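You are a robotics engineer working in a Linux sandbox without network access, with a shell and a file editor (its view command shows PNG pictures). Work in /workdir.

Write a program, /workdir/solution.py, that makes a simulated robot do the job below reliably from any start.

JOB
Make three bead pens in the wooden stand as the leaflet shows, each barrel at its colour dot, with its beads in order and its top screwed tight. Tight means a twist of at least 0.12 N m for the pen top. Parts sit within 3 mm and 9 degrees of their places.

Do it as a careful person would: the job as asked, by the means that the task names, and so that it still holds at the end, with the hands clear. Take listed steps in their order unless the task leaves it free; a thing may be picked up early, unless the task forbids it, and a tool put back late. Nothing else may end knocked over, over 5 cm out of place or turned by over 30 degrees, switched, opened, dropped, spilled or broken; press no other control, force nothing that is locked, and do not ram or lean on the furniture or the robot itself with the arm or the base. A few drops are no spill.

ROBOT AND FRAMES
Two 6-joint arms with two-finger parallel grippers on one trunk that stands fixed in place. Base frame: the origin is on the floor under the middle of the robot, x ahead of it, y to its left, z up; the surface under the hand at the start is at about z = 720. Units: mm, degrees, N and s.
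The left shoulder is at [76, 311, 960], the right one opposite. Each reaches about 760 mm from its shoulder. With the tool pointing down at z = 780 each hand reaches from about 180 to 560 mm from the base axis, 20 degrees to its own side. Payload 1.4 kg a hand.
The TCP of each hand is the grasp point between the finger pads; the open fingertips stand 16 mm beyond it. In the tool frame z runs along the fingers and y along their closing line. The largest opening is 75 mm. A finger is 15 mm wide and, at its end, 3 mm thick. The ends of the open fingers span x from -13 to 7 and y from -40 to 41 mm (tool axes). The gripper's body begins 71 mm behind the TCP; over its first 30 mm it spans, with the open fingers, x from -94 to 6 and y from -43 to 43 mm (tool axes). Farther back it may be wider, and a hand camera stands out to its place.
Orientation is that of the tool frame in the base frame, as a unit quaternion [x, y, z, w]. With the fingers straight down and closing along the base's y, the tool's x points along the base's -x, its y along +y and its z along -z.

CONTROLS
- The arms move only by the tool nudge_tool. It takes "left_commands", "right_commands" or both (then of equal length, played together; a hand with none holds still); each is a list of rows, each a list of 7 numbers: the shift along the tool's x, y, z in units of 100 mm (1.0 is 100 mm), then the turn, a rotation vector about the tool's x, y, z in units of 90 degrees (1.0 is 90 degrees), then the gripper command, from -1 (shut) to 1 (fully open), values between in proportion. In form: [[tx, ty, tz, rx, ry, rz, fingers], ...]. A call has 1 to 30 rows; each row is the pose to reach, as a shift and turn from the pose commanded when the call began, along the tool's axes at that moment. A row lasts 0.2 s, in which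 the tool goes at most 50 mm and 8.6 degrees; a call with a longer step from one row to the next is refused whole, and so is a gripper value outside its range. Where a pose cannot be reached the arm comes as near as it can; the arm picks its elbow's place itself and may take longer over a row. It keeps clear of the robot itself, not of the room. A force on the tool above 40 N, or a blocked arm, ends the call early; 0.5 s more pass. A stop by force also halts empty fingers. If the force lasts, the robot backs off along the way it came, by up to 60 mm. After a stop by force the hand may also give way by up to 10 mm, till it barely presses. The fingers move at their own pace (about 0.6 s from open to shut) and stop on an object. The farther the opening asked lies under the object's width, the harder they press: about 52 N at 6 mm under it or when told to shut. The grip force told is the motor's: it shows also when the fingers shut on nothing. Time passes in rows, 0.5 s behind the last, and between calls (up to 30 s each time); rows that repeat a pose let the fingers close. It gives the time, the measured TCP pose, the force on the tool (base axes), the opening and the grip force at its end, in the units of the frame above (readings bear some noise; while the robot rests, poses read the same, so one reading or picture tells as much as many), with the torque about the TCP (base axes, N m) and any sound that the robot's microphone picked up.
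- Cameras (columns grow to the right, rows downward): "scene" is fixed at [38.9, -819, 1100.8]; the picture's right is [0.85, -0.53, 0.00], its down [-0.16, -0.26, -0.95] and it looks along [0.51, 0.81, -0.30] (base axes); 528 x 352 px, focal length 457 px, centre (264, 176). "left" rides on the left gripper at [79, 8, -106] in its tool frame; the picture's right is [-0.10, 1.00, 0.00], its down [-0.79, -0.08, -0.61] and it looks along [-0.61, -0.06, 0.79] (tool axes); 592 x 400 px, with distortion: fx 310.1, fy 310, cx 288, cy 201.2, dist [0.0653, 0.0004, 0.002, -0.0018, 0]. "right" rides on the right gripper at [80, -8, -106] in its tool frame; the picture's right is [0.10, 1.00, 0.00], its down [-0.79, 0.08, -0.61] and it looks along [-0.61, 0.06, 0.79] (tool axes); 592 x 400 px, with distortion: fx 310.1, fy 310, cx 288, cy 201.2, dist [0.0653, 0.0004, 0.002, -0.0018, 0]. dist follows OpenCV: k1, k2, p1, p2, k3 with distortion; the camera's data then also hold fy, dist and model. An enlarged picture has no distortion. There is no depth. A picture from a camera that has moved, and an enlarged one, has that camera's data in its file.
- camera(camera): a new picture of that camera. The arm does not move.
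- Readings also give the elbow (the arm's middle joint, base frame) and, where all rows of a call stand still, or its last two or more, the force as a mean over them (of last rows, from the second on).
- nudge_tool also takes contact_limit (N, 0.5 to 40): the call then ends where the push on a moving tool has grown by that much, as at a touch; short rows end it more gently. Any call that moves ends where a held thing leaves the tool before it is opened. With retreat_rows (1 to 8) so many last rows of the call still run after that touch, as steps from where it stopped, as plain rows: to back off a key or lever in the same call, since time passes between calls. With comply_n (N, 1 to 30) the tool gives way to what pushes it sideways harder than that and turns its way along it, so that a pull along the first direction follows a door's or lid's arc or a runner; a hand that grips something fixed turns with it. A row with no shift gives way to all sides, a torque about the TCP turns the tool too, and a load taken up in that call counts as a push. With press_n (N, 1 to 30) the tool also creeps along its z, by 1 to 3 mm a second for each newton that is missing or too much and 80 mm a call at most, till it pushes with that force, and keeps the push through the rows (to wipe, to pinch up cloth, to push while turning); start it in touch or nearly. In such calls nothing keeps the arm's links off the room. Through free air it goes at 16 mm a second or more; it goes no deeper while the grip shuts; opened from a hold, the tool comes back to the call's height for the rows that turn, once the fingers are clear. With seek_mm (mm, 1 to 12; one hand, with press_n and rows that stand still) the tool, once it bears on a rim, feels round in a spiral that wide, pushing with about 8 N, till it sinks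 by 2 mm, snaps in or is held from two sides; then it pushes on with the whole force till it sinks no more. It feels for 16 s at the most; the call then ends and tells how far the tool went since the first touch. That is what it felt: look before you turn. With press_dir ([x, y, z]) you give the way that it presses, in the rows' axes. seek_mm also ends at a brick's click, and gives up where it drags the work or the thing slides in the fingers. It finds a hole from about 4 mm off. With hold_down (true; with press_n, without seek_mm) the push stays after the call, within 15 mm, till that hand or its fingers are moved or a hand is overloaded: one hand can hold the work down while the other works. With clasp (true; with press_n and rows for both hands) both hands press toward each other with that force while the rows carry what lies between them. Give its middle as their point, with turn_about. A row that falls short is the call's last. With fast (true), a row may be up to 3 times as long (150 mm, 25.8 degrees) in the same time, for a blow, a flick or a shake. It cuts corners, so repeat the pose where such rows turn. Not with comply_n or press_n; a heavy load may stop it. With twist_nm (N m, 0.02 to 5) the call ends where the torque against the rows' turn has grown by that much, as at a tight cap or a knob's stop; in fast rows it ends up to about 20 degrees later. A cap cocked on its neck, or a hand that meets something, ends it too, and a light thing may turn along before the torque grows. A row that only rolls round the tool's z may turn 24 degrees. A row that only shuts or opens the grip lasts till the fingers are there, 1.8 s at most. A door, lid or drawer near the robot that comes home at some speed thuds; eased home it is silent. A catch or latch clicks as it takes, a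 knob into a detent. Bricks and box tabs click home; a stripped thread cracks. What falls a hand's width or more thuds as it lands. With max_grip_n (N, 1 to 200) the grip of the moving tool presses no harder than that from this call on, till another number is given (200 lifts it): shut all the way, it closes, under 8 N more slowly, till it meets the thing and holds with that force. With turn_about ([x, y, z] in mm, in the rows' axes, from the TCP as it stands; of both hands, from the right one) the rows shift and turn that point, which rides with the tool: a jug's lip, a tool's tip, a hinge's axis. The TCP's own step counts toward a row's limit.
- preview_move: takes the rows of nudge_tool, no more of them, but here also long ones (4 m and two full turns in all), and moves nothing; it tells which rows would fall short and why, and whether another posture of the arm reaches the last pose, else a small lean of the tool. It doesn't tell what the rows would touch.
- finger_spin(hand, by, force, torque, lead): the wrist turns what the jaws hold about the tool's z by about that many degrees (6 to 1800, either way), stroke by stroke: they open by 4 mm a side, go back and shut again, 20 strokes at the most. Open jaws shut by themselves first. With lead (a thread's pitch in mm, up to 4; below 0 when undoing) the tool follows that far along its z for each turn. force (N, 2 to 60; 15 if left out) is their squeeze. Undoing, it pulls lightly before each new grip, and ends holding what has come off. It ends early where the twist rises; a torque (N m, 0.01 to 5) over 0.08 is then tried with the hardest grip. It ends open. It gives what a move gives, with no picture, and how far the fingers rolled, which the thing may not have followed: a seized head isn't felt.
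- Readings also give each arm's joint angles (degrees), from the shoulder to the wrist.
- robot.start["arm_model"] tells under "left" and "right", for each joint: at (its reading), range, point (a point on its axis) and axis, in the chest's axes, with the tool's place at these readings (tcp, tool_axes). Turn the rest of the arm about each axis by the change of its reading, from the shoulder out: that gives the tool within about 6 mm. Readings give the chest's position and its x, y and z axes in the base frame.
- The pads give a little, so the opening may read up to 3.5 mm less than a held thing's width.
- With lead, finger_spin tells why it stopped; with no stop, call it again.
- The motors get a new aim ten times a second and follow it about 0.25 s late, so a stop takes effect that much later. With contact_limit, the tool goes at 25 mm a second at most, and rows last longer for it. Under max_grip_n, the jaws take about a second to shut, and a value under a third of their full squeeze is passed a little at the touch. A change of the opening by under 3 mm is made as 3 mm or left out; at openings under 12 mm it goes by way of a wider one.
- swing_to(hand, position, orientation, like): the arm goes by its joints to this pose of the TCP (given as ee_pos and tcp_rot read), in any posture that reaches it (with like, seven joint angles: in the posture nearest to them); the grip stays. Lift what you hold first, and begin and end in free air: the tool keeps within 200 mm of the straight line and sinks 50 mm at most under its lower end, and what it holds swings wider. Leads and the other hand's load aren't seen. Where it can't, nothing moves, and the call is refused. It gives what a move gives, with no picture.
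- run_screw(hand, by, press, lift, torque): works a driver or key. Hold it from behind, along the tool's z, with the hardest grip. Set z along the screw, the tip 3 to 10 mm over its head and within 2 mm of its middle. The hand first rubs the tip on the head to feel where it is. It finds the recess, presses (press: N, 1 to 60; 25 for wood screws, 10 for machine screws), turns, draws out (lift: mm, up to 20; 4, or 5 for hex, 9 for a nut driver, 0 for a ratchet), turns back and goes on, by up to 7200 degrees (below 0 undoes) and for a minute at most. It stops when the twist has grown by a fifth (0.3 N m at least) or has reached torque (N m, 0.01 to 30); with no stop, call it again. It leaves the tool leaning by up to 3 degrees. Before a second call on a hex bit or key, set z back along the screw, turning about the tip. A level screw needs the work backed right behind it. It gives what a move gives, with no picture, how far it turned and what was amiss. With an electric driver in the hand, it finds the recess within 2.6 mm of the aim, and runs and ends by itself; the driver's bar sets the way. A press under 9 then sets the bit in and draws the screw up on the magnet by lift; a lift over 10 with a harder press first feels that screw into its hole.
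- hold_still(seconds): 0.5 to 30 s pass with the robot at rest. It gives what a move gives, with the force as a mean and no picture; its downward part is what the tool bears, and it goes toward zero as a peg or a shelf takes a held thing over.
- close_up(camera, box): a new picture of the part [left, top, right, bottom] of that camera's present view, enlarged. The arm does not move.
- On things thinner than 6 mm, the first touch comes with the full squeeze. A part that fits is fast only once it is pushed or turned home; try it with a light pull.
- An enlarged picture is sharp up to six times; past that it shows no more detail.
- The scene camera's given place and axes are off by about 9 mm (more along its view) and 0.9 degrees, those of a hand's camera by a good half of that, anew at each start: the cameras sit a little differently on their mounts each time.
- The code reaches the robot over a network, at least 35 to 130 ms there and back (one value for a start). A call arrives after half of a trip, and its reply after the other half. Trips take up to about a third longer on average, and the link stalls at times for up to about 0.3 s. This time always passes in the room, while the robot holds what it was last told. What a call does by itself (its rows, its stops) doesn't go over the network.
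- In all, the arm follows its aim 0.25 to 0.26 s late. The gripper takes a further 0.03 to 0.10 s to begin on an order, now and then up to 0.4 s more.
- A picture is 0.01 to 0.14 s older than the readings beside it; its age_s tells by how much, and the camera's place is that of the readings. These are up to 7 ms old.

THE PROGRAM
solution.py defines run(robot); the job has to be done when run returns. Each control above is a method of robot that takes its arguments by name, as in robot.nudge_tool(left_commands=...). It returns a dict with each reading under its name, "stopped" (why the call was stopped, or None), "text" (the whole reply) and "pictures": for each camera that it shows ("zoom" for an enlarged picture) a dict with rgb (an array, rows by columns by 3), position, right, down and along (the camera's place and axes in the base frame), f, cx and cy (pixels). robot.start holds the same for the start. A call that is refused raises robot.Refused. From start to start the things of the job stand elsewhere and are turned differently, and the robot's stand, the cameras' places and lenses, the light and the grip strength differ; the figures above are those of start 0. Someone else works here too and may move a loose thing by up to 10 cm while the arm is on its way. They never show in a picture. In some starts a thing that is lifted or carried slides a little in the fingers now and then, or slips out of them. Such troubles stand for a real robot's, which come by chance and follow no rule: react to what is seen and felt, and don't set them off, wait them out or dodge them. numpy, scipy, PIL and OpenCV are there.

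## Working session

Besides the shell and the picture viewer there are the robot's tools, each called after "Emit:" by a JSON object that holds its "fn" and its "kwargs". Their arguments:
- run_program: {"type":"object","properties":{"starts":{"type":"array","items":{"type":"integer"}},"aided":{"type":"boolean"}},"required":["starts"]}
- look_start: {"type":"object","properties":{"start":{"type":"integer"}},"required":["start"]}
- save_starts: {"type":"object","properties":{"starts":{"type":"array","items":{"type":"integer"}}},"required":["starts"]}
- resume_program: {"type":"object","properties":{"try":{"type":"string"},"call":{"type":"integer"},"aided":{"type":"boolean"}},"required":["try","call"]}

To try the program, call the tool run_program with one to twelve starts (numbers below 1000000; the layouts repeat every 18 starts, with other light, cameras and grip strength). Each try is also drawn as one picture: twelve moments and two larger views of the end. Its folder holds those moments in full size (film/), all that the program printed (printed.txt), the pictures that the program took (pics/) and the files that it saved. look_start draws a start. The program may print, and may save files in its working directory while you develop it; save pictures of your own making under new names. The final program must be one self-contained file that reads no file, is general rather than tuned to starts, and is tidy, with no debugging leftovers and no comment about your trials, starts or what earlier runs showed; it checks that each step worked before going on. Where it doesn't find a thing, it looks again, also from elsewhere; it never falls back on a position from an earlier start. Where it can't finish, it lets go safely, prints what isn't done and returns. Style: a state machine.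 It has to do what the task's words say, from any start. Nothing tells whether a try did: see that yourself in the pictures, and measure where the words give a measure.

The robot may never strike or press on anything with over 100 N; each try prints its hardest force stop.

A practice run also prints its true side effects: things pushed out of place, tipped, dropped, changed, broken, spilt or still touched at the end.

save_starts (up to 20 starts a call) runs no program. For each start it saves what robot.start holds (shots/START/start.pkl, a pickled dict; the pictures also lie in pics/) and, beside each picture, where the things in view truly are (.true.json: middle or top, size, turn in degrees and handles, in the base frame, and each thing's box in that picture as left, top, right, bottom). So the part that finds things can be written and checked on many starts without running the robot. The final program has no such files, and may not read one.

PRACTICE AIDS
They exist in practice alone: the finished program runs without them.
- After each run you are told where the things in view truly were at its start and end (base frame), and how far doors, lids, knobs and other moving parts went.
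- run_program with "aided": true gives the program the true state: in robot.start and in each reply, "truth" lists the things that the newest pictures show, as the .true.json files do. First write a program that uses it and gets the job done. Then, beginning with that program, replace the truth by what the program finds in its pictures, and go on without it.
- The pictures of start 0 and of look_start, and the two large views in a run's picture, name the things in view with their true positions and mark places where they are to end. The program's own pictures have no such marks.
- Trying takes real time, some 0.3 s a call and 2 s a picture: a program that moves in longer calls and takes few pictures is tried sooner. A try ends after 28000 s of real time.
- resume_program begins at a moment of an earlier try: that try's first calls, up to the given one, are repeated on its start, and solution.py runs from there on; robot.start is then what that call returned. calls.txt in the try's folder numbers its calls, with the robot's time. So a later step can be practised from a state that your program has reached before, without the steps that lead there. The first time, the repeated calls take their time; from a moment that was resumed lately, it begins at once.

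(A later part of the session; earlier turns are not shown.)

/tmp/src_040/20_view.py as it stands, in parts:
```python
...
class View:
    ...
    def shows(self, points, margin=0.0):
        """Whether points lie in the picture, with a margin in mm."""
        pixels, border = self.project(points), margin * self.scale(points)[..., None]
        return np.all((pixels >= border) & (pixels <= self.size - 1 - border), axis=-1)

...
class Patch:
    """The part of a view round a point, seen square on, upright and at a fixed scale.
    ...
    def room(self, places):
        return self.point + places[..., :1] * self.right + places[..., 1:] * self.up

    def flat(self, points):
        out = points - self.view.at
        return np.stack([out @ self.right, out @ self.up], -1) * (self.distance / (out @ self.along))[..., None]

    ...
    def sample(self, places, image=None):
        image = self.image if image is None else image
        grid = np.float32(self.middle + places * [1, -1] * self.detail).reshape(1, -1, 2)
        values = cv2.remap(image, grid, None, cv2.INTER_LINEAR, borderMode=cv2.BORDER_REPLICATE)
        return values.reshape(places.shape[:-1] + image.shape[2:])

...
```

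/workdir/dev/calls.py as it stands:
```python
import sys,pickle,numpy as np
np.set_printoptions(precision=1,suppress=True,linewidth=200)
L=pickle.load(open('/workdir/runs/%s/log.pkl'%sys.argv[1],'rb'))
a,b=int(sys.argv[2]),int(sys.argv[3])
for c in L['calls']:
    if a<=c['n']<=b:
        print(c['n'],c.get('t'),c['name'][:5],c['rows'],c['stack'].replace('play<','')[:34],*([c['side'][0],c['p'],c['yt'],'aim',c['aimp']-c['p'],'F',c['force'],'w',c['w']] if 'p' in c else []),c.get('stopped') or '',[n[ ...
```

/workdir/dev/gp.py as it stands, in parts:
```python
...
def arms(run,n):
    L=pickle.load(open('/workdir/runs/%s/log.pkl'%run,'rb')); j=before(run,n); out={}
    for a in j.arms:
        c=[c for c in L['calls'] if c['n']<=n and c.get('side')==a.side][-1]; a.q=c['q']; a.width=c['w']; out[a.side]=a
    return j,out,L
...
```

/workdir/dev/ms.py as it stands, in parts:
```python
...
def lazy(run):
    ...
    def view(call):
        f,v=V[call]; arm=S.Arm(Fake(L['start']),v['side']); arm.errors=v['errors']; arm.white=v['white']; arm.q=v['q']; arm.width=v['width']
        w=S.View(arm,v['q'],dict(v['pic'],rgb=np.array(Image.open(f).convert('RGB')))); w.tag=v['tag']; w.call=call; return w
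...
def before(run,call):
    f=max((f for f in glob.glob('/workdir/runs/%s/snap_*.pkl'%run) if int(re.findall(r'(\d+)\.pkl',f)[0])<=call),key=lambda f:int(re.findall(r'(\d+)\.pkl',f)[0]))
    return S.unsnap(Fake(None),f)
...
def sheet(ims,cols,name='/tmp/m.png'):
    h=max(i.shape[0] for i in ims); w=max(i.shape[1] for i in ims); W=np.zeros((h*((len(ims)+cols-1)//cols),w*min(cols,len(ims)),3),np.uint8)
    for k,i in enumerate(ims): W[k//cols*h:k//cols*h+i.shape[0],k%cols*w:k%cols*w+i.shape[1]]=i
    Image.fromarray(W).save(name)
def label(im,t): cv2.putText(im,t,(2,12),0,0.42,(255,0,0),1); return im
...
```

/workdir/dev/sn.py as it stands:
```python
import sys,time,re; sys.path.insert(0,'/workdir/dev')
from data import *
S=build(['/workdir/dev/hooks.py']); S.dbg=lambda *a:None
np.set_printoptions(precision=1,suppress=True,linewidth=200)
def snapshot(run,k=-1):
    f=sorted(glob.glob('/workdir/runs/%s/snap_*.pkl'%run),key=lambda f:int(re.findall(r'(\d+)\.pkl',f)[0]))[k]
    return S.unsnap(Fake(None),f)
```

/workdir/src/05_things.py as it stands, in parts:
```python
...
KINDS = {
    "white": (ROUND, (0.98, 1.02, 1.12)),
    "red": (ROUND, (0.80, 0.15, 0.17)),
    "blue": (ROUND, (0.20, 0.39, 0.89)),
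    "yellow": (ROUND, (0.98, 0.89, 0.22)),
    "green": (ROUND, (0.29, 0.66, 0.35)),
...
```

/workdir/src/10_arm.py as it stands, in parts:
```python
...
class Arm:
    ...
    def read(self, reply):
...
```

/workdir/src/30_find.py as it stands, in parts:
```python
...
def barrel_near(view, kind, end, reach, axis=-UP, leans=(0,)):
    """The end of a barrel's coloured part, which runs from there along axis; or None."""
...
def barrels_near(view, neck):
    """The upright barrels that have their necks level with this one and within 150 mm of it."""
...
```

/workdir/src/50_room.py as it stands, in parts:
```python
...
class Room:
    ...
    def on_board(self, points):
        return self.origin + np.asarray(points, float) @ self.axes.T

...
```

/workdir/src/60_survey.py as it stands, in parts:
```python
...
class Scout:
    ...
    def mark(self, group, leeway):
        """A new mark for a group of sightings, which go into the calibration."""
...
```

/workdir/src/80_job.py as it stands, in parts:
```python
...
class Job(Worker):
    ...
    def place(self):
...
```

```bash
cd /workdir; grep -n "" runs/042_start129/dbg.txt | sed -n 1,45p | cut -d: -f2- | cut -c1-170; python3 dev/calls.py 042_start129 95 125 | cut -c1-170; cat dev/v1.py
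```

```text
   0 STATE look_round None None 0.00
  67 study blue [ 323.3 -330.8  733. ] 0.38
  70 study blue [ 330.6 -329.8  733. ] 0.42
  73 study blue [ 332.4 -335.5  733. ] 0.43
  73   axis [0.75, -0.63, 0.19] 0.42 -0.00 [0.4 0.4]
  77 study blue [ 161.6 -234.4  727. ] 0.80
  80 study blue [ 163.2 -226.5  727. ] 0.81
  80   axis [-0.92, 0.34, 0.19] 0.87 0.00 [0.8 0.8]
  83 study top [ 285.4 -174.   733. ] 0.46
  86 study top [ 286.4 -173.   733. ] 0.45
  89 study top [ 285.7 -172.3  733. ] 0.60
  89   axis [0.0, 0.0, 1.0] 0.56 0.00 [0.6 0.6]
  93 study top [269.6  37.4 733. ] 0.44
  96 study top [270.   36.6 733. ] 0.45
  99 study top [269.   36.2 733. ] 0.59
  99   axis [0.0, 0.0, 1.0] 0.58 0.00 [0.6 0.6]
 103 study top [207.3 -43.6 733. ] 0.69
 106 study top [207.  -43.4 733. ] 0.59
 109 study top [209.2 -45.2 733. ] 0.73
 109   axis [0.0, 0.0, 1.0] 0.71 0.00 [0.7 0.7]
 109 STATE choose None None 171.40
 109 STATE fetch_barrel pink barrel 171.40
 118 barrel pink right 26.13 50 [ 0.3 -0.2  0.2] 9.20 58.50
 119 STATE place pink barrel 190.50
 125   foot [ 1.6 -0.3] 1.44 [np.float32(0.99), np.float32(1.0)]
 125   in hand [0.8 0.4 3.6] [ 1.3 -0.  57. ] off [-1.   1.4 22.3]
 131   foot [0.8 0.5] 1.33 [np.float32(0.98), np.float32(1.0)]
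 131   in hand [ 1.7 -1.7 -0.2] [ 0.1  0.  57. ] off [2.2 0.2 5. ]
 140  sunk True 26.45 [-0.3 -0.1  2.8]
 143 STATE check pink barrel 226.50
 144 STATE choose pink barrel 226.50
 144 STATE fetch_barrel teal barrel 226.50
 151 barrel teal right -36.10 50 [ 0.6 -0.   0.9] 9.20 58.90
 152 STATE place teal barrel 247.10
 158   foot [ 2.  -0.2] 1.45 [np.float32(0.99), np.float32(0.97)]
 158   in hand [-0.9  1.5  2.3] [ 0.3  0.1 57. ] off [-0.7 -0.6 23.6]
 162   foot [1.8 0.3] 1.39 [np.float32(0.92), np.float32(0.85)]
 162   in hand [-0.7 -1.3  0.1] [-0.5 -1.8 57. ] off [4.3 2.5 7.5]
 172  sunk True 26.78 [-0.1  0.7  1.3]
 175 STATE check teal barrel 280.30
 176 STATE choose teal barrel 280.30
 176 STATE fetch_barrel purple barrel 280.30
 180 TROUBLE the purple barrel is not where it was
 180 STATE recover purple barrel 292.10
 180 STATE resume purple barrel 292.10
95 134.9 hold_ 0 rest<look<study<follow_leads<surve l [273.3  36.1 813.3] [3.3 4.6] aim [1.4 3.7 6.1] F [ 2.6 -2.6 -1.6] w 75.0  
96 None close 0 look<study<follow_leads<survey<loo  
97 140.3 nudge 23 follow<travel<face<study l [271.4  53.8 815.2] [-106.4   19.7] aim [-1.8  0.3  3.4] F [ 1.3 -1.7 -1.1] w 75.0  
98 141.4 hold_ 0 rest<look<study<follow_leads<surve l [271.4  53.9 815.3] [-106.5   19.7] aim [-1.8  0.3  3.4] F [ 0.2 -1.4 -1.9] w 75.0  
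99 None close 0 look<study<follow_leads<survey<loo  
100 147.6 nudge 26 follow<travel<park<study l [257.5 410.2 962.1] [20.   5.2] aim [-1.8  2.3  6. ] F [ 0.6 -0.1 -1.9] w 75.0  
101 153.6 nudge 24 follow<travel<face<study r [230.6 -19.8 782.6] [37.9 -9.6] aim [ 0.8  5.2 -5.2] F [-2.7 -4.1  0.6] w 75.0  
102 154.6 hold_ 0 rest<look<study<follow_leads<surve r [230.6 -19.7 782.6] [37.8 -9.6] aim [ 0.8  5.1 -5.2] F [-3.1 -3.3  1.1] w 75.0  
103 None close 0 look<study<follow_leads<survey<loo  
104 162.5 nudge 29 follow<travel<face<study r [ 245.4 -118.4  841.3] [114.9  34.6] aim [-3.2 -1.6 -3.3] F [-0.2  0.   1.5] w 75.0  
105 163.7 hold_ 0 rest<look<study<follow_leads<surve r [ 245.6 -118.3  841.5] [114.9  34.6] aim [-3.5 -1.7 -3.6] F [ 0.1 -0.2  1. ] w 75.0  
106 None close 0 look<study<follow_leads<survey<loo  
107 170.3 nudge 29 follow<travel<face<study r [239.  -43.3 812.1] [ 4.2 -9.7] aim [-3.4  0.1 -6.7] F [ 0.5 -0.4  1.5] w 75.0  
108 171.4 hold_ 0 rest<look<study<follow_leads<surve r [239.1 -43.2 812.2] [ 4.2 -9.7] aim [-3.5 -0.  -6.8] F [0.4 0.3 1.2] w 75.0  
109 None close 0 look<study<follow_leads<survey<loo  
110 177.6 nudge 23 follow<travel<take_barrel<fetch_ba r [ 397.3 -346.5  804.9] [25.4 48.8] aim [7.  0.8 1.2] F [-2.8  0.4  1.1] w 31.6  
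111 178.6 hold_ 0 rest<look<take_barrel<fetch_barrel r [ 397.2 -347.9  805.3] [25.2 48.9] aim [7.1 2.2 0.8] F [-2.2  0.1  1.8] w 31.6  
112 None close 0 look<take_barrel<fetch_barrel<run<  
113 181.0 nudge 8 follow<go<take_barrel<fetch_barrel r [ 434.3 -325.8  792.8] [26.4 49.9] aim [ 6.1  0.2 -1.6] F [-2.7  0.1  1.5] w 31.6  
114 182.8 nudge 6 trim<settle<take_barrel<fetch_barr r [ 437.  -326.   793.5] [26.5 50.5] aim [2.2 0.6 0. ] F [ 0.8 -0.8  1.2] w 31.6  
115 183.9 nudge 3 trim<settle<take_barrel<fetch_barr r [ 436.6 -325.9  793.1] [26.5 50.4] aim [ 1.6  0.4 -0.2] F [ 0.  -0.3  0.9] w 31.6  
116 185.1 nudge 3 trim<settle<take_barrel<fetch_barr r [ 436.6 -325.9  793.1] [26.5 50.4] aim [ 1.   0.5 -0.6] F [-1.1 -0.1 -0.2] w 31.6  
117 186.2 nudge 3 trim<settle<take_barrel<fetch_barr r [ 436.  -325.8  792.7] [26.5 50.3] aim [ 1.6  0.4 -0.1] F [-0.8  0.7 -1.1] w 31.6  
118 187.6 nudge 3 grip<take_barrel<fetch_barrel<run r [ 435.7 -325.7  792.5] [26.5 50.2] aim [1.8 0.3 0.1] F [-1.2 -0.4  0.7] w 9.2  
119 190.5 nudge 11 follow<go<shift<take_barrel r [ 434.1 -325.2  839.6] [26.4 50. ] aim [ 6.5 -1.7 10.5] F [-0.9  0.  -2.3] w 9.2  
120 195.6 nudge 22 follow<travel<seat<place r [358.8  15.6 855.2] [46.8 49.9] aim [ 4.7  5.2 -0.5] F [-1.7 -1.6  1. ] w 9.2  
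121 200.3 nudge 20 follow<travel<face<watch l [313.7 128.1 894.3] [-65.8  41.6] aim [-4.5 -3.1 -4.5] F [0.2 1.1 1.7] w 75.0  
122 201.3 hold_ 0 rest<look<measure_barrel<seat<plac r [359.3  16.2 855.6] [46.8 50. ] aim [ 4.1  4.7 -1. ] F [-2.1 -2.9  1.4] w 9.2  
123 None close 0 look<measure_barrel<seat<place<run  
124 202.4 hold_ 0 rest<look<measure_barrel<seat<plac l [313.6 127.9 894.6] [-65.8  41.6] aim [-4.4 -3.  -4.9] F [0.5 0.5 2.1] w 75.0  
125 None close 0 look<measure_barrel<seat<place<run  
from ms import *
import sys
run=sys.argv[1]; a,b=int(sys.argv[2]),int(sys.argv[3]); cols=int(sys.argv[4]) if len(sys.argv)>4 else 4
L,V,view=lazy(run); ims=[]
for n in sorted(V):
    if a<=n<=b:
        im=np.array(Image.open(V[n][0]).convert('RGB').resize((400,270))); ims.append(label(im,'%d %s %s'%(n,V[n][1]['side'][0],V[n][1]['tag'])))
sheet(ims[:24],cols); print(len(ims))
```

```bash
cd /workdir/dev; cat > v2.py <<'E'
from ms import *
import sys
run=sys.argv[1]; L,V,view=lazy(run); ims=[]
for n in map(int,sys.argv[3:]):
    n=max(c for c in V if c<=n)
    im=np.array(Image.open(V[n][0]).convert('RGB').resize((444,300))); ims.append(label(im,'%d %s %s'%(n,V[n][1]['side'][0],V[n][1]['tag'])))
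sheet(ims,int(sys.argv[2]))
E
python3 - <<'E'
from ms import *
run='042_start129'; L,V,view=lazy(run); j=before(run,109)
print([(b.kind,b.mark.at) for b in j.room.barrels],[a.white for a in j.arms])
neck=j.room.on_board(S.RACK+80*S.UP)
for n in sorted(V):
    if n<66 or 180<n<190:
        v=view(n); a=j.arms[v.arm.side=='right']; v.arm.errors=a.errors; v.arm.white=a.white; v.place()
        if v.shows(neck,-60): print(n,v.arm.side,[(s.kind,s.anchor.round(),round(float(s.score),2)) for s in S.barrels_near(v,neck)])
E
python3 v2.py 042_start129 3 41 46 112 144 180 184
```

```text
[('pink', array([ 435.5, -325.4,  807.4])), ('teal', array([ 434.5, -274.4,  806.5])), ('purple', array([ 434. , -324. ,  806.4]))] [array([194., 174., 151.]), array([211., 193., 175.])]
4 left [('pink barrel', array([ 437., -329.,  806.]), 0.81), ('teal barrel', array([ 433., -274.,  806.]), 0.47), ('purple barrel', array([ 433., -324.,  806.]), 0.49)]
9 right [('pink barrel', array([ 437., -376.,  806.]), 0.91), ('teal barrel', array([ 435., -274.,  806.]), 0.5), ('purple barrel', array([ 435., -324.,  806.]), 0.53)]
10 right []
25 left [('pink barrel', array([ 429., -355.,  806.]), 0.65)]
30 left [('pink barrel', array([ 438., -329.,  806.]), 0.52), ('purple barrel', array([ 433., -324.,  806.]), 0.41)]
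35 left [('pink barrel', array([ 443., -395.,  806.]), 0.68), ('teal barrel', array([ 437., -270.,  806.]), 0.49), ('purple barrel', array([ 434., -324.,  806.]), 0.46)]
41 right [('pink barrel', array([ 411., -374.,  806.]), 0.6), ('teal barrel', array([ 431., -280.,  806.]), 0.38)]
44 right []
47 right [('pink barrel', array([ 437., -374.,  806.]), 0.91), ('teal barrel', array([ 309., -389.,  806.]), 0.37), ('purple barrel', array([ 435., -324.,  806.]), 0.53)]
48 right [('pink barrel', array([ 327., -385.,  806.]), 0.45), ('teal barrel', array([ 309., -389.,  806.]), 0.4)]
49 right [('pink barrel', array([ 329., -363.,  806.]), 0.39), ('teal barrel', array([ 308., -345.,  806.]), 0.3), ('purple barrel', array([ 288., -345.,  806.]), 0.35)]
52 right [('pink barrel', array([ 437., -326.,  806.]), 0.94), ('teal barrel', array([ 435., -274.,  806.]), 0.55), ('purple barrel', array([ 435., -325.,  806.]), 0.59)]
53 right [('teal barrel', array([ 436., -275.,  806.]), 0.91)]
57 right [('pink barrel', array([ 437., -326.,  806.]), 0.9), ('purple barrel', array([ 434., -324.,  806.]), 0.54)]
183 right [('pink barrel', array([ 438., -376.,  806.]), 0.89)]
186 right [('pink barrel', array([ 435., -375.,  806.]), 0.92)]
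189 right [('pink barrel', array([ 438., -376.,  806.]), 0.9)]
```

View /tmp/m.png

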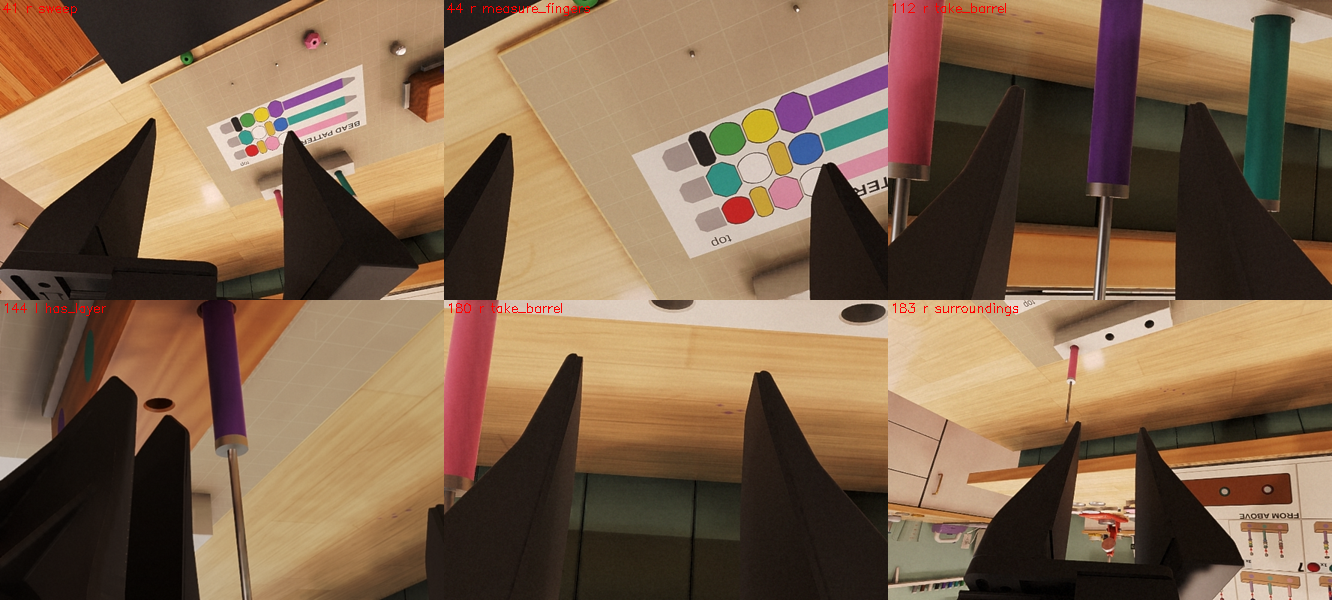

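```bash
cd /workdir/dev; cat > bh.py <<'E'
from ms import *
def tint(c):
    l=np.log(c/S.LIGHT+0.15); return l-l.mean(-1,keepdims=True)
def ang(t): return np.degrees(np.arctan2((t[...,2]-t[...,1])*0.866,t[...,0]-(t[...,1]+t[...,2])/2))
print({k:round(float(ang(tint(np.float32(S.KINDS[k][1]))))) for k in S.LEAFLET})
out=[]
for run in sorted(os.path.basename(r) for r in glob.glob('/workdir/runs/04[012]_*')):
    L,V,view=lazy(run); j=before(run,min(int(re.findall(r'(\d+)\.pkl',f)[0]) for f in glob.glob('/workdir/runs/%s/snap_*.pkl'%run)))
    B={b.kind:b.mark.at for b in j.room.barrels}
    if 'teal' not in B or 'purple' not in B: print(run,'missing',list(B)); continue
    B['pink']=2*B['purple']-B['teal'] if run.endswith('129') else B.get('pink')
    first=min(n for n in V if V[n][1]['tag']=='take_barrel'); res={k:[] for k in B}
    for n in sorted(V):
        if n>first: break
        if V[n][1]['tag'] not in('sweep','find_stand','take_barrel'): continue
        v=view(n); a=j.arms[v.arm.side=='right']; v.arm.errors=a.errors; v.arm.white=a.white; v.place()
        for k,at in B.items():
            if not v.shows(at,10): continue
            s=S.barrel_near(v,k,at,4)
            if s and s.score>0.4:
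                p=S.Patch(v,s.anchor,(10,36)); c=np.median(p.sample(p.flat(s.anchor-np.arange(8,32,3)[:,None]*S.UP+0*S.UP)),0); res[k].append(ang(tint(c))); out.append((run,n,k,c))
    print(run[-3:],{k:[int(x) for x in np.percentile(r,[0,50,100])] if r else None for k,r in res.items() if k!='teal'},flush=True)
pickle.dump(out,open('/tmp/bh.pkl','wb'))
E
python3 bh.py
```

```text
{'pink': 26, 'teal': -179, 'purple': 82}Traceback (most recent call last):
  File "/workdir/dev/bh.py", line 18, in <module>
    if not v.shows(at,10): continue
           ~~~~~~~^^^^^^^
  File "/tmp/S_8527.py", line 659, in shows
    pixels, border = self.project(points), margin * self.scale(points)[..., None]
                     ~~~~~~~~~~~~^^^^^^^^
  File "/tmp/S_8527.py", line 636, in project
    local = (points - self.at) @ self.axes
             ~~~~~~~^~~~~~~~~
TypeError: unsupported operand type(s) for -: 'NoneType' and 'float'
```

```bash
cd /workdir/dev; python3 - <<'E'
s=open('bh.py').read()
s=s.replace("""    B['pink']=2*B['purple']-B['teal'] if run.endswith('129') else B.get('pink')
""","""    if 'pink' not in B: print(run,'no pink listed')
    B['pink']=2*B['purple']-B['teal']
""")
open('bh.py','w').write(s)
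E
python3 bh.py
```

```text
{'pink': 26, 'teal': -179, 'purple': 82}
040_start100 no pink listed
100 {'purple': [-13, 82, 82], 'pink': [-23, -23, -23]}
101 {'pink': [12, 14, 29], 'purple': [60, 73, 80]}
102 {'pink': [-24, 15, 20], 'purple': [-12, 74, 81]}
103 {'pink': [10, 15, 22], 'purple': [67, 76, 80]}
106 {'pink': [-22, 18, 26], 'purple': [4, 80, 85]}
107 {'pink': [-23, 19, 25], 'purple': [-16, 77, 81]}
t90 {'pink': [-21, 15, 33], 'purple': [-7, 75, 86]}
t92 {'pink': [-29, 15, 21], 'purple': [-20, 71, 76]}
t93 {'pink': [11, 14, 16], 'purple': [62, 66, 71]}
t95 {'pink': [18, 20, 23], 'purple': [79, 83, 86]}
t96 {'pink': [-24, 14, 19], 'purple': [-20, 70, 76]}
t97 {'pink': [-23, 18, 26], 'purple': [-9, 79, 85]}
109 {'pink': [-22, 23, 27], 'purple': [-6, 87, 89]}
110 {'pink': [-22, 25, 29], 'purple': [-6, 84, 87]}
111 {'pink': [-21, 13, 21], 'purple': [-14, 71, 80]}
113 {'pink': [-21, 17, 22], 'purple': [-12, 80, 84]}
116 {'pink': [-27, 15, 30], 'purple': [-27, 83, 91]}
117 {'pink': [-26, 20, 23], 'purple': [-17, 82, 84]}
119 {'pink': [17, 23, 45], 'purple': [85, 91, 97]}
120 {'pink': [15, 23, 36], 'purple': [-11, 81, 85]}
121 {'pink': [13, 20, 31], 'purple': [78, 83, 85]}
122 {'pink': [-23, 18, 24], 'purple': [-14, 79, 82]}
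123 {'pink': [-20, 22, 26], 'purple': [78, 80, 81]}
124 {'pink': [-25, 15, 17], 'purple': [-11, 81, 83]}
126 {'pink': [-25, 20, 27], 'purple': [-14, 80, 84]}
127 {'pink': [-28, 18, 24], 'purple': [-10, 74, 80]}
128 {'pink': [-24, 18, 23], 'purple': [-11, 77, 80]}
129 {'pink': [4, 7, 10], 'purple': [58, 63, 68]}
130 {'pink': [-20, 17, 24], 'purple': [-11, 76, 86]}
131 {'pink': [-32, 16, 20], 'purple': [-32, 67, 75]}
132 {'pink': [14, 16, 26], 'purple': [75, 79, 87]}
133 {'pink': [-28, 22, 33], 'purple': [-15, 77, 82]}
134 {'pink': [-23, 17, 31], 'purple': [-16, 77, 82]}
135 {'pink': [-25, 21, 35], 'purple': [-12, 79, 84]}
136 {'pink': [23, 27, 30], 'purple': [75, 80, 81]}
137 {'pink': [15, 18, 27], 'purple': [78, 82, 84]}
```

```bash
cd /workdir; awk '$1>1150' runs/042_start128/dbg.txt | grep -A400 "STATE fetch purple top" | grep -v "STATE \(recover\|resume\|choose\|look_again\)\|confirm by" | head -90 | cut -c1-130
```

```text
1586 STATE fetch purple top 2342.60
1586 grip top False left [484.1  -8.2 733.2] -46.00 15 15 65.04
1590 confirm top 0.66 [-0.  -3.8  0. ]
1601 low top 0.40 [1.1 5. ] -5.52
1601   miss [ 5.8 -1.7  0. ]
1608 low top 0.36 [ 1.9 -0.8] -5.87
1608   miss [-11.1   0.4   0. ]
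1620 low top 0.45 [1.5 5. ] -5.35
1620   miss [ 8.5 -0.7  0. ]
1630 low top 0.36 [-0.6  1. ] -5.87
1630   miss [-6.3  1.7  0. ]
1637 TROUBLE the top part did not come between the fingers
1641 study top [484.1  -8.2 733. ] 0.50
1645 study top [488.7  -8.  733. ] 0.64
1649 study top [490.3  -9.9 733. ] None
1653 study top [490.3  -9.9 733. ] 0.63
1653   axis [-0.64, 0.77, 0.0] 0.61 -0.06 [0.5 0.4]
1653 STATE fetch purple top 2466.00
1653 grip top False right [488.8  -9.2 734. ] 4.15 15 15 65.36
1656 confirm top 0.67 [0.5 1.6 0. ]
1676 low top 0.41 [-2.7  2.8] 3.00
1676   miss [-4.2 -1.4  0. ]
1682 low top 0.40 [-1.4  4.4] 3.00
1682   miss [ 0.5 -2.3  0. ]
1683 grip 0.00 23.80
1686 TROUBLE the fingers did not close on the top part
1690 study top [488.8  -9.2 733. ] None
1694 study top [488.8  -9.2 733. ] None
1703 study top [509.3  -3.  733. ] 0.65
1706 study top [507.4  -4.7 733. ] None
1710 study top [507.4  -4.7 733. ] None
1710   axis [-0.34, 0.94, 0.0] 0.63 0.00 [0.4 0.4]
1710 STATE fetch purple top 2566.90
1710 grip top False left [507.3  -4.7 733. ] -70.00 50 -25.00 31.41
1714 confirm top 0.58 [-0.3 -0.9  0. ]
1725 low top 0.68 [0.2 4.3] -7.00
1725   miss [15.4 -0.3  0. ]
1736 low top 0.68 [-0.3  5. ] -7.00
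1736   miss [ 1.2 -0.2  0. ]
1737 grip 17.40 22.10
1740 TROUBLE the fingers did not close on the top part
1744 study top [507.3  -4.7 733. ] 0.63
1747 study top [510.6  -6.7 733. ] None
1750 study top [510.6  -6.7 733. ] None
1750   axis [-0.17, 0.98, 0.0] 0.64 -0.05 [0.4 0.3]
1750 STATE fetch purple top 2643.20
1750 grip top False left [510.6  -6.7 733. ] -80.00 50 -25.00 41.56
1754 confirm top 0.56 [-2.9 -1.8  0. ]
1765 low top 0.72 [2.1 4.7] -7.00
1765   miss [15.9 -1.9  0. ]
1774 low top 0.69 [2.7 4.8] -7.00
1774   miss [-1.3 -1.8  0. ]
1775 grip 17.80 20.80
1778 TROUBLE the fingers did not close on the top part
1782 study top [510.6  -6.7 733. ] 0.65
1785 study top [505.9  -8.8 733. ] None
1789 study top [505.9  -8.8 733. ] 0.53
1793 study top [506.5  -8.1 733. ] 0.47
1793   axis [0.34, -0.94, 0.0] 0.50 -0.04 [0.3 0.3]
1802 study top [503.   -3.9 733. ] 0.63
1805 study top [506.6  -5.6 733. ] None
1808 study top [506.6  -5.6 733. ] 0.36
1812 study top [508.5 -15.3 733. ] None
1812   axis [0.34, -0.94, 0.0] 0.51 -0.06 [0.3 0.3]
1812 STATE fetch purple top 2766.70
1812 grip top False right [506.3 -10.6 733.3] 62.97 15 15 65.39
1815 confirm top 0.58 [1.  4.1 0. ]
1828 low top 0.53 [-1.  -0.3] -5.31
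1828   miss [-3.4  2.8  0. ]
1846 low top 0.56 [-2.5 -4.6] -4.94
1846   miss [-7.9  2.9  0. ]
1854 low top 0.41 [-0.2 -4.1] -4.42
1854   miss [-2.7 -0.2  0. ]
1855 grip 0.00 32.30
1858 TROUBLE the fingers did not close on the top part
1861 study top [506.3 -10.6 733. ] None
1864 study top [506.3 -10.6 733. ] None
1873 study top [496.1 -39.4 733. ] 0.68
1876 study top [495.9 -39.9 733. ] None
1879 study top [495.9 -39.9 733. ] 0.46
1883 study top [494.1 -39.6 733. ] 0.66
1883   axis [-0.64, 0.77, 0.0] 0.64 -0.02 [0.4 0.4]
1883 STATE fetch purple top 2878.60
1883 grip top False left [494.2 -39.7 733.3] -18.02 20 20 65.77
1888 confirm top 0.57 [ 3.3 -5.   0. ]
1905 low top 0.66 [-2.3  4.7] -6.09
1905   miss [6.9 3.1 0. ]
1916 low top 0.49 [-4.8  5. ] -5.32
1916   miss [-7.3  5.9  0. ]
1932 low top 0.28 [-1.6  5. ] -5.84
```

```bash
cd /workdir; grep -A200 "STATE fetch purple top" runs/042_start135/dbg.txt | grep -v "bead below\|  rod \|confirm by" | head -48 | cut -c1-150; echo; grep -A75 "STATE screw purple" runs/042_start126/dbg.txt | grep -v "STATE re" | cut -c1-125 | awk 'NR<26 || NR%4==0' | head -60
```

```text
1832 STATE fetch purple top 2714.10
1832 grip top False right [338.2 143.6 729.2] -0.00 50 -25.00 33.19
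1837 confirm top 0.52 [-5.4  6.4  0. ]
1849 low top 0.52 [-1.3 -0. ] 0.11
1849   miss [-2.1 -2.9  0. ]
1862 low top 0.52 [-1.1 -0.3] 0.20
1862   miss [-1.6 -1.8  0. ]
1863 grip 11.30 20.90
1865 STATE move purple top 2768.20
1865   spots 1 3.45
1865 set down [370.4 -79.  726. ] 95.46 -25.00 [ 0.  -0.3  1. ] [-3.7  0.   8. ]
1869   down [1.5 0.1 8.3] [-2.5 -3.3  5.2] 11.30
1872 STATE look_again purple top 2784.60
1875 study top [371.8 -78.9 733. ] 0.48
1878 study top [370.  -76.2 733. ] 0.54
1881 study top [369.7 -73.6 733. ] 0.50
1881   axis [0.0, 0.0, 1.0] 0.55 0.00 [0.5 0.6]
1881 STATE choose purple top 2799.90
1881 STATE fetch purple top 2799.90
1881 grip top True right [369.3 -75.6 733.1] 35.97 35 35 0.57
1884 confirm top 0.66 [2.8 2.  0. ]
1893 low top 0.74 [0.7 0.5] 0.31
1893   miss [-2.9 -1.   0. ]
1898 low top 0.71 [0.5 0.6] 0.31
1898   miss [-0.5  0.4  0. ]
1899 grip 11.70 18.10
1901 STATE place purple top 2829.60
1908   held own 0.67 fingers 0.93 [ 4.6 -1.6] arc 3.05 [-0.9 -1. ] depth 1.2
1908   measure [-1.5 -4.5 -2.2] hold [-0.9  0.2  0.9] tip [-0.3  0.1 -4. ] rel [ 0.3 -2.2 14.2] res [0.6]
1912   hover True was 3.6
1915   held own 0.70 fingers 0.91 [ 4.9 -1.1] arc 2.81 [-0.9 -0.8] depth 1.1
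1915   measure [-1.4 -4.7 -1.5] hold [-0.7  0.3  0.8] tip [-0.1 -0.3 -2.8] rel [0.7 1.2 3.8] res [0.2]
1925   hover True was 1.0
1927   held own 0.70 fingers 0.91 [ 4.3 -2.2] arc 2.65 [-0.9 -0.8] depth 1.2
1927   measure [-1.6 -4.1 -2.7] hold [-0.8  0.3  0.9] tip [-0.2  0.2 -3.9] rel [1.3 1.1 5. ] res [0.2]
1929   hover True was 1.0
1931   held own 0.69 fingers 0.91 [ 4.9 -1.9] arc 2.97 [-1.  -0.8] depth 1.3
1931   measure [-1.6 -4.7 -2.3] hold [-0.9  0.2  1. ] tip [-0.4  0.2 -3.4] rel [1.9 1.  5.4] res [0.2]
1942   hover True was 1.4
1944   held own 0.69 fingers 0.90 [ 5.  -1.9] arc 2.28 [-0.5 -0.7] depth 0.7
1944   measure [-1.7 -4.9 -2.3] hold [-1.   0.2  0.2] tip [-1.3  1.5 -7.2] rel [1.7 0.2 9.3] res []
1949   hover True was 1.0
1951   held own 0.64 fingers 0.90 [ 5.1 -2. ] arc 2.54 [-0.7 -0.6] depth 0.9
1951   measure [-1.6 -4.9 -2.3] hold [-1.1  0.3  0.3] tip [ -2.4   2.2 -11. ] rel [2.6 0.5 8.9] res []
1960   hover True was 1.5
1960 TROUBLE the top part does not come over the rod of the purple pen
1960 STATE recover purple top 2894.40
1961 STATE inspect purple top 2896.50

1949 STATE screw purple None 2918.40
1950 merit [  5.9   8.3   8.3   8.4   8.5   9.7   9.7   9.8   9.9  10.2  10.7  11.1  14.   14.5  14.6  16.2  17.1  19.2  21.3
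1950 stance left 10.00 10.00 50.00 -30.00
1957   side 0.82 [0.7 0.8] 0.95 [-0.7 -0.8]
1973 holder shift [-2.4 -1.4 -1.2] own [ 0.  -1.6 -0.4] False [-0.5  0.4 -2.3] 9.10 51.90 [ 1.4 -4.3 -0.1]
1979   top 0.66 [-7.7  2. ]
1983   top 0.67 [0.7 5. ]
1987   top 0.75 [-3.2  4.8]
1987   centre [ 5.5  5.3 -0.4] [np.float64(0.6), np.float64(-0.3), np.float64(0.5), np.float64(0.2), np.float64(-0.7), np.flo
2009 stroke [-0.1 -0.4  0.5] [5.2 1.8 3.4] 81 M 0.03 w 21.3 [-1.6 -1.  -0.8] 50.00 -30.00 ['stops so far: 2']
2013 stroke [ 1.5  0.4 -1. ] [2.3 2.6 0.8] 80 M 0.03 w 21.1 [-2.3 -0.1 -0.1] 50.00 -30.00 ['stops so far: 2']
2029 stroke [0.2 0.2 0.5] [0.9 2.9 3.2] 80 M 0.06 w 21.1 [-7.6 -3.  -1. ] 50.00 -30.00 ['stops so far: 2']
2037 stroke [1.5 0.4 1.6] [-0.3 -0.   2.1] 80 M 0.05 w 11.0 [-3.5 -1.2  1.1] 50.00 -30.00 ['stops so far: 2']
2041 stroke [ 0.1 -0.   0.1] [-2.4  1.2 -1.2] 80 M 0.02 w 11.4 [-0.5  0.6  0.4] 50.00 -30.00 ['stops so far: 2']
2055 TROUBLE the right hand has no room to turn
2055 STATE leave purple None 3072.10
2063 STATE inspect purple None 3088.90
2069 pen moved pink [-3.5  2.5  0. ]
2069 pen moved teal [-1.4  1.9 -0. ]
2069 pen moved purple [-1.9  4.6 -0. ]
2074 check top 0.66 [ 0.5 -1.7] gap 0.09
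2074 STATE choose purple None 3113.80
2074 STATE screw purple None 3113.80
2075 merit [  5.7   8.2   8.4   8.5   8.7   9.3   9.6   9.6   9.8   9.8  10.5  11.9  13.2  14.1  15.8  16.4  18.   20.1  38. 
2075 stance right 90.00 55.00 -30.00 -70.00
2094   top 0.81 [ 2.6 -0.3]
2112 stroke [ 0.6 -0.2 -0.6] [-1.7 -2.9  1.9] 40 M 0.07 w 21.1 [-4.4  3.  -0.3] -30.00 -70.00 ['stops so far: 2']
2156 stroke [-0.7  1.4  0.2] [ 1.2  0.2 -0.1] 40 M 0.12 w 11.4 [-4.7  2.8 -0.2] -30.00 -70.00 ['stops so far: 2']
2190 stroke [ 0.2  0.8 -0.1] [ 0.7  0.2 -0.4] 39 M 0.13 w 11.0 [-4.4  2.9  0.5] -30.00 -70.00 ['stops so far: 2']
2208 stroke [ 0.4 -0.6  0.2] [ 1.  -0.7 -0.1] 39 M 0.14 w 11.4 [-4.4  2.4 -0.1] -30.00 -70.00 ['stops so far: 2']
2240 stroke [-1.4 -0.2 -0.2] [ 0.5  0.3 -0.4] 39 M 0.11 w 11.0 [-3.6  2.  -0.3] -30.00 -70.00 ['stops so far: 2']
2258 stroke [ 0.3 -0.2  0.2] [ 0.9 -0.7  0.2] 39 M 0.07 w 11.4 [-1.9  0.8  0.2] -30.00 -70.00 ['stops so far: 2']
2274 stroke [-0.1 -0.2 -0.6] [ 0.4 -1.3  0.6] 40 M 0.08 w 11.0 [-4.2  2.3  0.2] -30.00 -70.00 ['stops so far: 2']
2300 stroke [-1.9 -0.4  0.5] [ 0.4 -0.3  0.9] 40 M 0.10 w 11.2 [-5.1  2.5  0.5] -30.00 -70.00 ['stops so far: 2']
2318 STATE inspect purple None 3429.80
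2329 check top 0.74 [ 0.4 -3.4] gap 0.07
2330 stance left -30.00 25.00 100.00 50.00
2353   top 0.65 [-1.8 -3. ]
2373 stroke [-0.4  1.   0.9] [-1.  -1.8 -2. ] 50 M 0.12 w 21.1 [ 6.3  1.4 -0.2] 100.00 50.00 ['stops so far: 2']
2389 stroke [-0.7 -0.4 -0.9] [ 1.5 -0.3  0.1] 50 M 0.05 w 11.2 [5.9 1.  1.3] 100.00 50.00 ['stops so far: 2']
2405 stroke [-0.3 -1.  -0.9] [ 1.2 -1.3  0.1] 44 M 0.25 w 11.0 [5.2 1.1 0.3] 95.00 50.00 ['stops so far: 2']
2421 stroke [ 0.4 -1.1  0. ] [ 1.6 -0.9  0.8] 45 M 0.17 w 11.2 [6.2 1.7 0.5] 95.00 50.00 ['stops so far: 2']
2437 stroke [ 0.6 -0.5 -0.9] [ 2.  -0.7 -0.6] 46 M 0.10 w 11.0 [5.5 1.2 0.6] 95.00 50.00 ['stops so far: 2']
2453 stroke [-0.5 -0.  -0.6] [ 2.2 -0.8 -0.3] 45 M 0.20 w 11.2 [6.4 1.6 0.8] 95.00 50.00 ['stops so far: 2']
2481 stroke [-1.4 -0.3 -0.2] [ 2.  -0.6  0.4] 45 M 0.22 w 11.0 [6.5 1.2 1.2] 95.00 50.00 ['stops so far: 2']
2497 stroke [-0.3  0.3 -1.1] [ 2.6  0.1 -0.4] 45 M 0.13 w 11.0 [6.  1.6 0.4] 95.00 50.00 ['stops so far: 2']
2511 pen moved pink [-1.4  0.9  0. ]
2516 STATE choose purple None 3739.80
2524   side 0.84 [ 4.  -1.2] 0.98 [ 4.2 -1.9]
2542   top 0.63 [ 4.1 -0.6]
2566 stroke [ 0.4 -0.2  0.8] [-1.   0.4  1.8] 30 M 0.09 w 21.1 [-5.1  3.9 -0.3] -40.00 -70.00 ['stops so far: 2']
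2584 stroke [ 1.1 -1.1  1.3] [-0.2  0.4  0.1] 29 M 0.20 w 11.0 [-5.3  4.   0.7] -40.00 -70.00 ['stops so far: 2']
2602 STATE choose purple None 3867.30
```

```bash
cd /workdir; ls; wc -l src/*; cat b.sh; cat dev/hooks.py; cat dev/r3.py
```

```text
__pycache__
b.sh
dev
mont.py
pics
runs
shots
solution.py
src
start0
    75 src/00_head.py
   126 src/05_things.py
   416 src/10_arm.py
   188 src/20_view.py
   317 src/30_find.py
    81 src/40_calibrate.py
   249 src/50_room.py
   229 src/55_grips.py
   307 src/60_survey.py
   513 src/70_work.py
   203 src/80_job.py
  2704 total
#!/bin/bash
cd /workdir; cat src/[0-8]*.py "$@" > solution.py; python3 -m py_compile solution.py

import pickle,time,os,io
np.set_printoptions(precision=2,suppress=True,linewidth=160)
VIEWS=[]; CALLS=[]; TAG=['']; ARMS={}
_vi=View.__init__
def _vinit(self,arm,q,picture):
    _vi(self,arm,q,picture)
    VIEWS.append(dict(side=arm.side,q=q.copy(),errors=arm.errors.copy(),white=arm.white.copy(),width=arm.width,pic={k:v for k,v in picture.items() if k!='rgb'},t=arm.reply['time_s'],tag=caller(),call=COUNT[0]))
View.__init__=_vinit
COUNT=[0]
_rd=Arm.read
def _read(self,reply):
    _rd(self,reply); p,rot=self.pose()
    if CALLS: CALLS[-1].update(side=self.side,p=p,yt=np.array(yaw_and_tilt(rot)),q=self.q.copy(),aim=self.aim.copy(),aimp=self.true_pose(self.aim)[0],force=self.force,torque=np.array(reply[self.side+'_ft_torque']),w=self.width,sq=self.squeeze)
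Arm.read=_read
class Proxy:
    def __init__(s,robot): s._r=robot; s.start=robot.start; s.Refused=robot.Refused
    def __getattr__(s,name):
        f=getattr(s._r,name)
        def g(**k):
            COUNT[0]+=1
            fr=sys._getframe(1); st=[]
            while fr and len(st)<5: st.append(fr.f_code.co_name); fr=fr.f_back
            e=dict(n=COUNT[0],name=name,tag=TAG[0],stack='<'.join(st),rows=len(k.get('left_commands',k.get('right_commands',[])))); CALLS.append(e)
            r=f(**k)
            e.update(t=r.get('time_s'),stopped=r.get('stopped'),notes=[l for l in r['text'].split('\n') if not l.startswith(('left_','right_','time_s','chest'))][:4] if name not in('close_up','camera') else [],truth=r.get('truth'))
            return r
        return g
import sys
def save_log(robot,**more):
    pickle.dump(dict(views=VIEWS,calls=CALLS,start=START[0],**more),open('log.pkl','wb'))
START=[None]
def wrap_robot(robot):
    START[0]=robot.start; return Proxy(robot)
def _names(): return {id(v):k for k,v in globals().items() if isinstance(v,(type,Shape)) and getattr(v,'__module__','')==View.__module__}
def snap(obj,label=''):
    names=_names()
    class P(pickle.Pickler):
        def persistent_id(s,o):
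            if isinstance(o,Proxy): return 'robot'
            if isinstance(o,type) and o.__name__=='Refused': return 'refused'
            if isinstance(o,np.ndarray) and o.ndim==3 and o.dtype==np.uint8: return 'none'
            return names.get(id(o))
    with open('snap_%d.pkl'%COUNT[0],'wb') as f: P(f,4).dump((obj,COUNT[0],START[0]))
    if label: print('snap',COUNT[0],label)
def unsnap(robot,path):
    class U(pickle.Unpickler):
        def persistent_load(s,k): return robot if k=='robot' else robot.Refused if k=='refused' else None if k=='none' else globals()[k]
        def find_class(s,m,n): return robot.Refused if n.endswith('Refused') else super().find_class(m,n)
    obj,COUNT[0],START[0]=U(open(path,'rb')).load(); return obj
def show(arm,tag=''):
    p,rot=arm.pose(); r=arm.reply
    print(tag,r['time_s'],arm.side[0],p,np.array(yaw_and_tilt(rot)),'F',arm.force,'w',arm.width,arm.squeeze,r['stopped'] or '')
def tell(robot,name,near,tag=''):
    for cam in ('left','right','scene'):
        T=robot.camera(camera=cam).get('truth') or []
        c=[t for t in T if name in t['name'] and np.linalg.norm(np.array(t['centre'])-near)<35]
        if c: break
    print('  truth',tag,[(t['name'],t['centre'],t['tilt'],t['yaw']) for t in c])
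def resume(robot):
    import glob
    for f in sorted(glob.glob('/workdir/runs/*/snap_*.pkl'),key=os.path.getmtime)[::-1][:60]:
        try: obj=unsnap(robot,f)
        except Exception as e: continue
        if all(np.abs(np.array(robot.start[a.side+'_joint angles'])[JOINTS]-a.q).max()<0.6 for a in obj.arms) and abs(max(a.reply['time_s'] for a in obj.arms)-robot.start['time_s'])<3:
            print('resumed',f); return obj
    raise SystemExit('no snapshot')
DBG=[]
def dbg(*a):
    TAG[0]=' '.join(str(x) for x in a[:2] if isinstance(x,str))
    line='%4d '%COUNT[0]+' '.join('%.2f'%x if isinstance(x,(float,np.floating)) else str(np.round(x,1)) if isinstance(x,np.ndarray) else str(x) for x in a)
    open('dbg.txt','a').write(line+'\n')
def caller():
    fr=sys._getframe(2)
    while fr.f_code.co_name in('look','<listcomp>','<genexpr>','_vinit'): fr=fr.f_back
    return fr.f_code.co_name
def STATE(arm):
    if 'truth' not in arm.reply: return
    v=arm.look(4,at=arm.locate(HEEL)-20*UP); T=CALLS[-1]['truth'] or []; p=arm.locate(HEEL)
    c=[t for t in T if np.linalg.norm(np.array(t['centre'])[:2]-p[:2])<20 and ('top' in t['name'] or 'barrel' in t['name'])]
    dbg('  st',[(t['name'][4],t['centre'],t['foot_top_z'],t['yaw']) for t in c])
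def HOOK(job,state): pass
SHORT=0
RES=[]; FULL=[0.7]
def PULL(pen,shape): return shape is CAP and pen.colour=="teal"
def PEEK(job,pen,stance): stance.turner.look(4,at=pen.waist+15*UP)

class Abort(Exception): pass
TROUBLES=[0]; SHORT=0; LIMIT=16
def HOOK(job,state):
    n=state.__name__
    if n=='choose': snap(job); save_log(job.arms[0].robot)
    if n=='recover': TROUBLES[0]+=1
    if TROUBLES[0]>LIMIT or COUNT[0]>2800: raise Abort('too many troubles')
def run(robot):
    robot=wrap_robot(robot)
    try: Job(robot).run()
    except Abort as e: print('ABORT',e)
    finally: save_log(robot)
```

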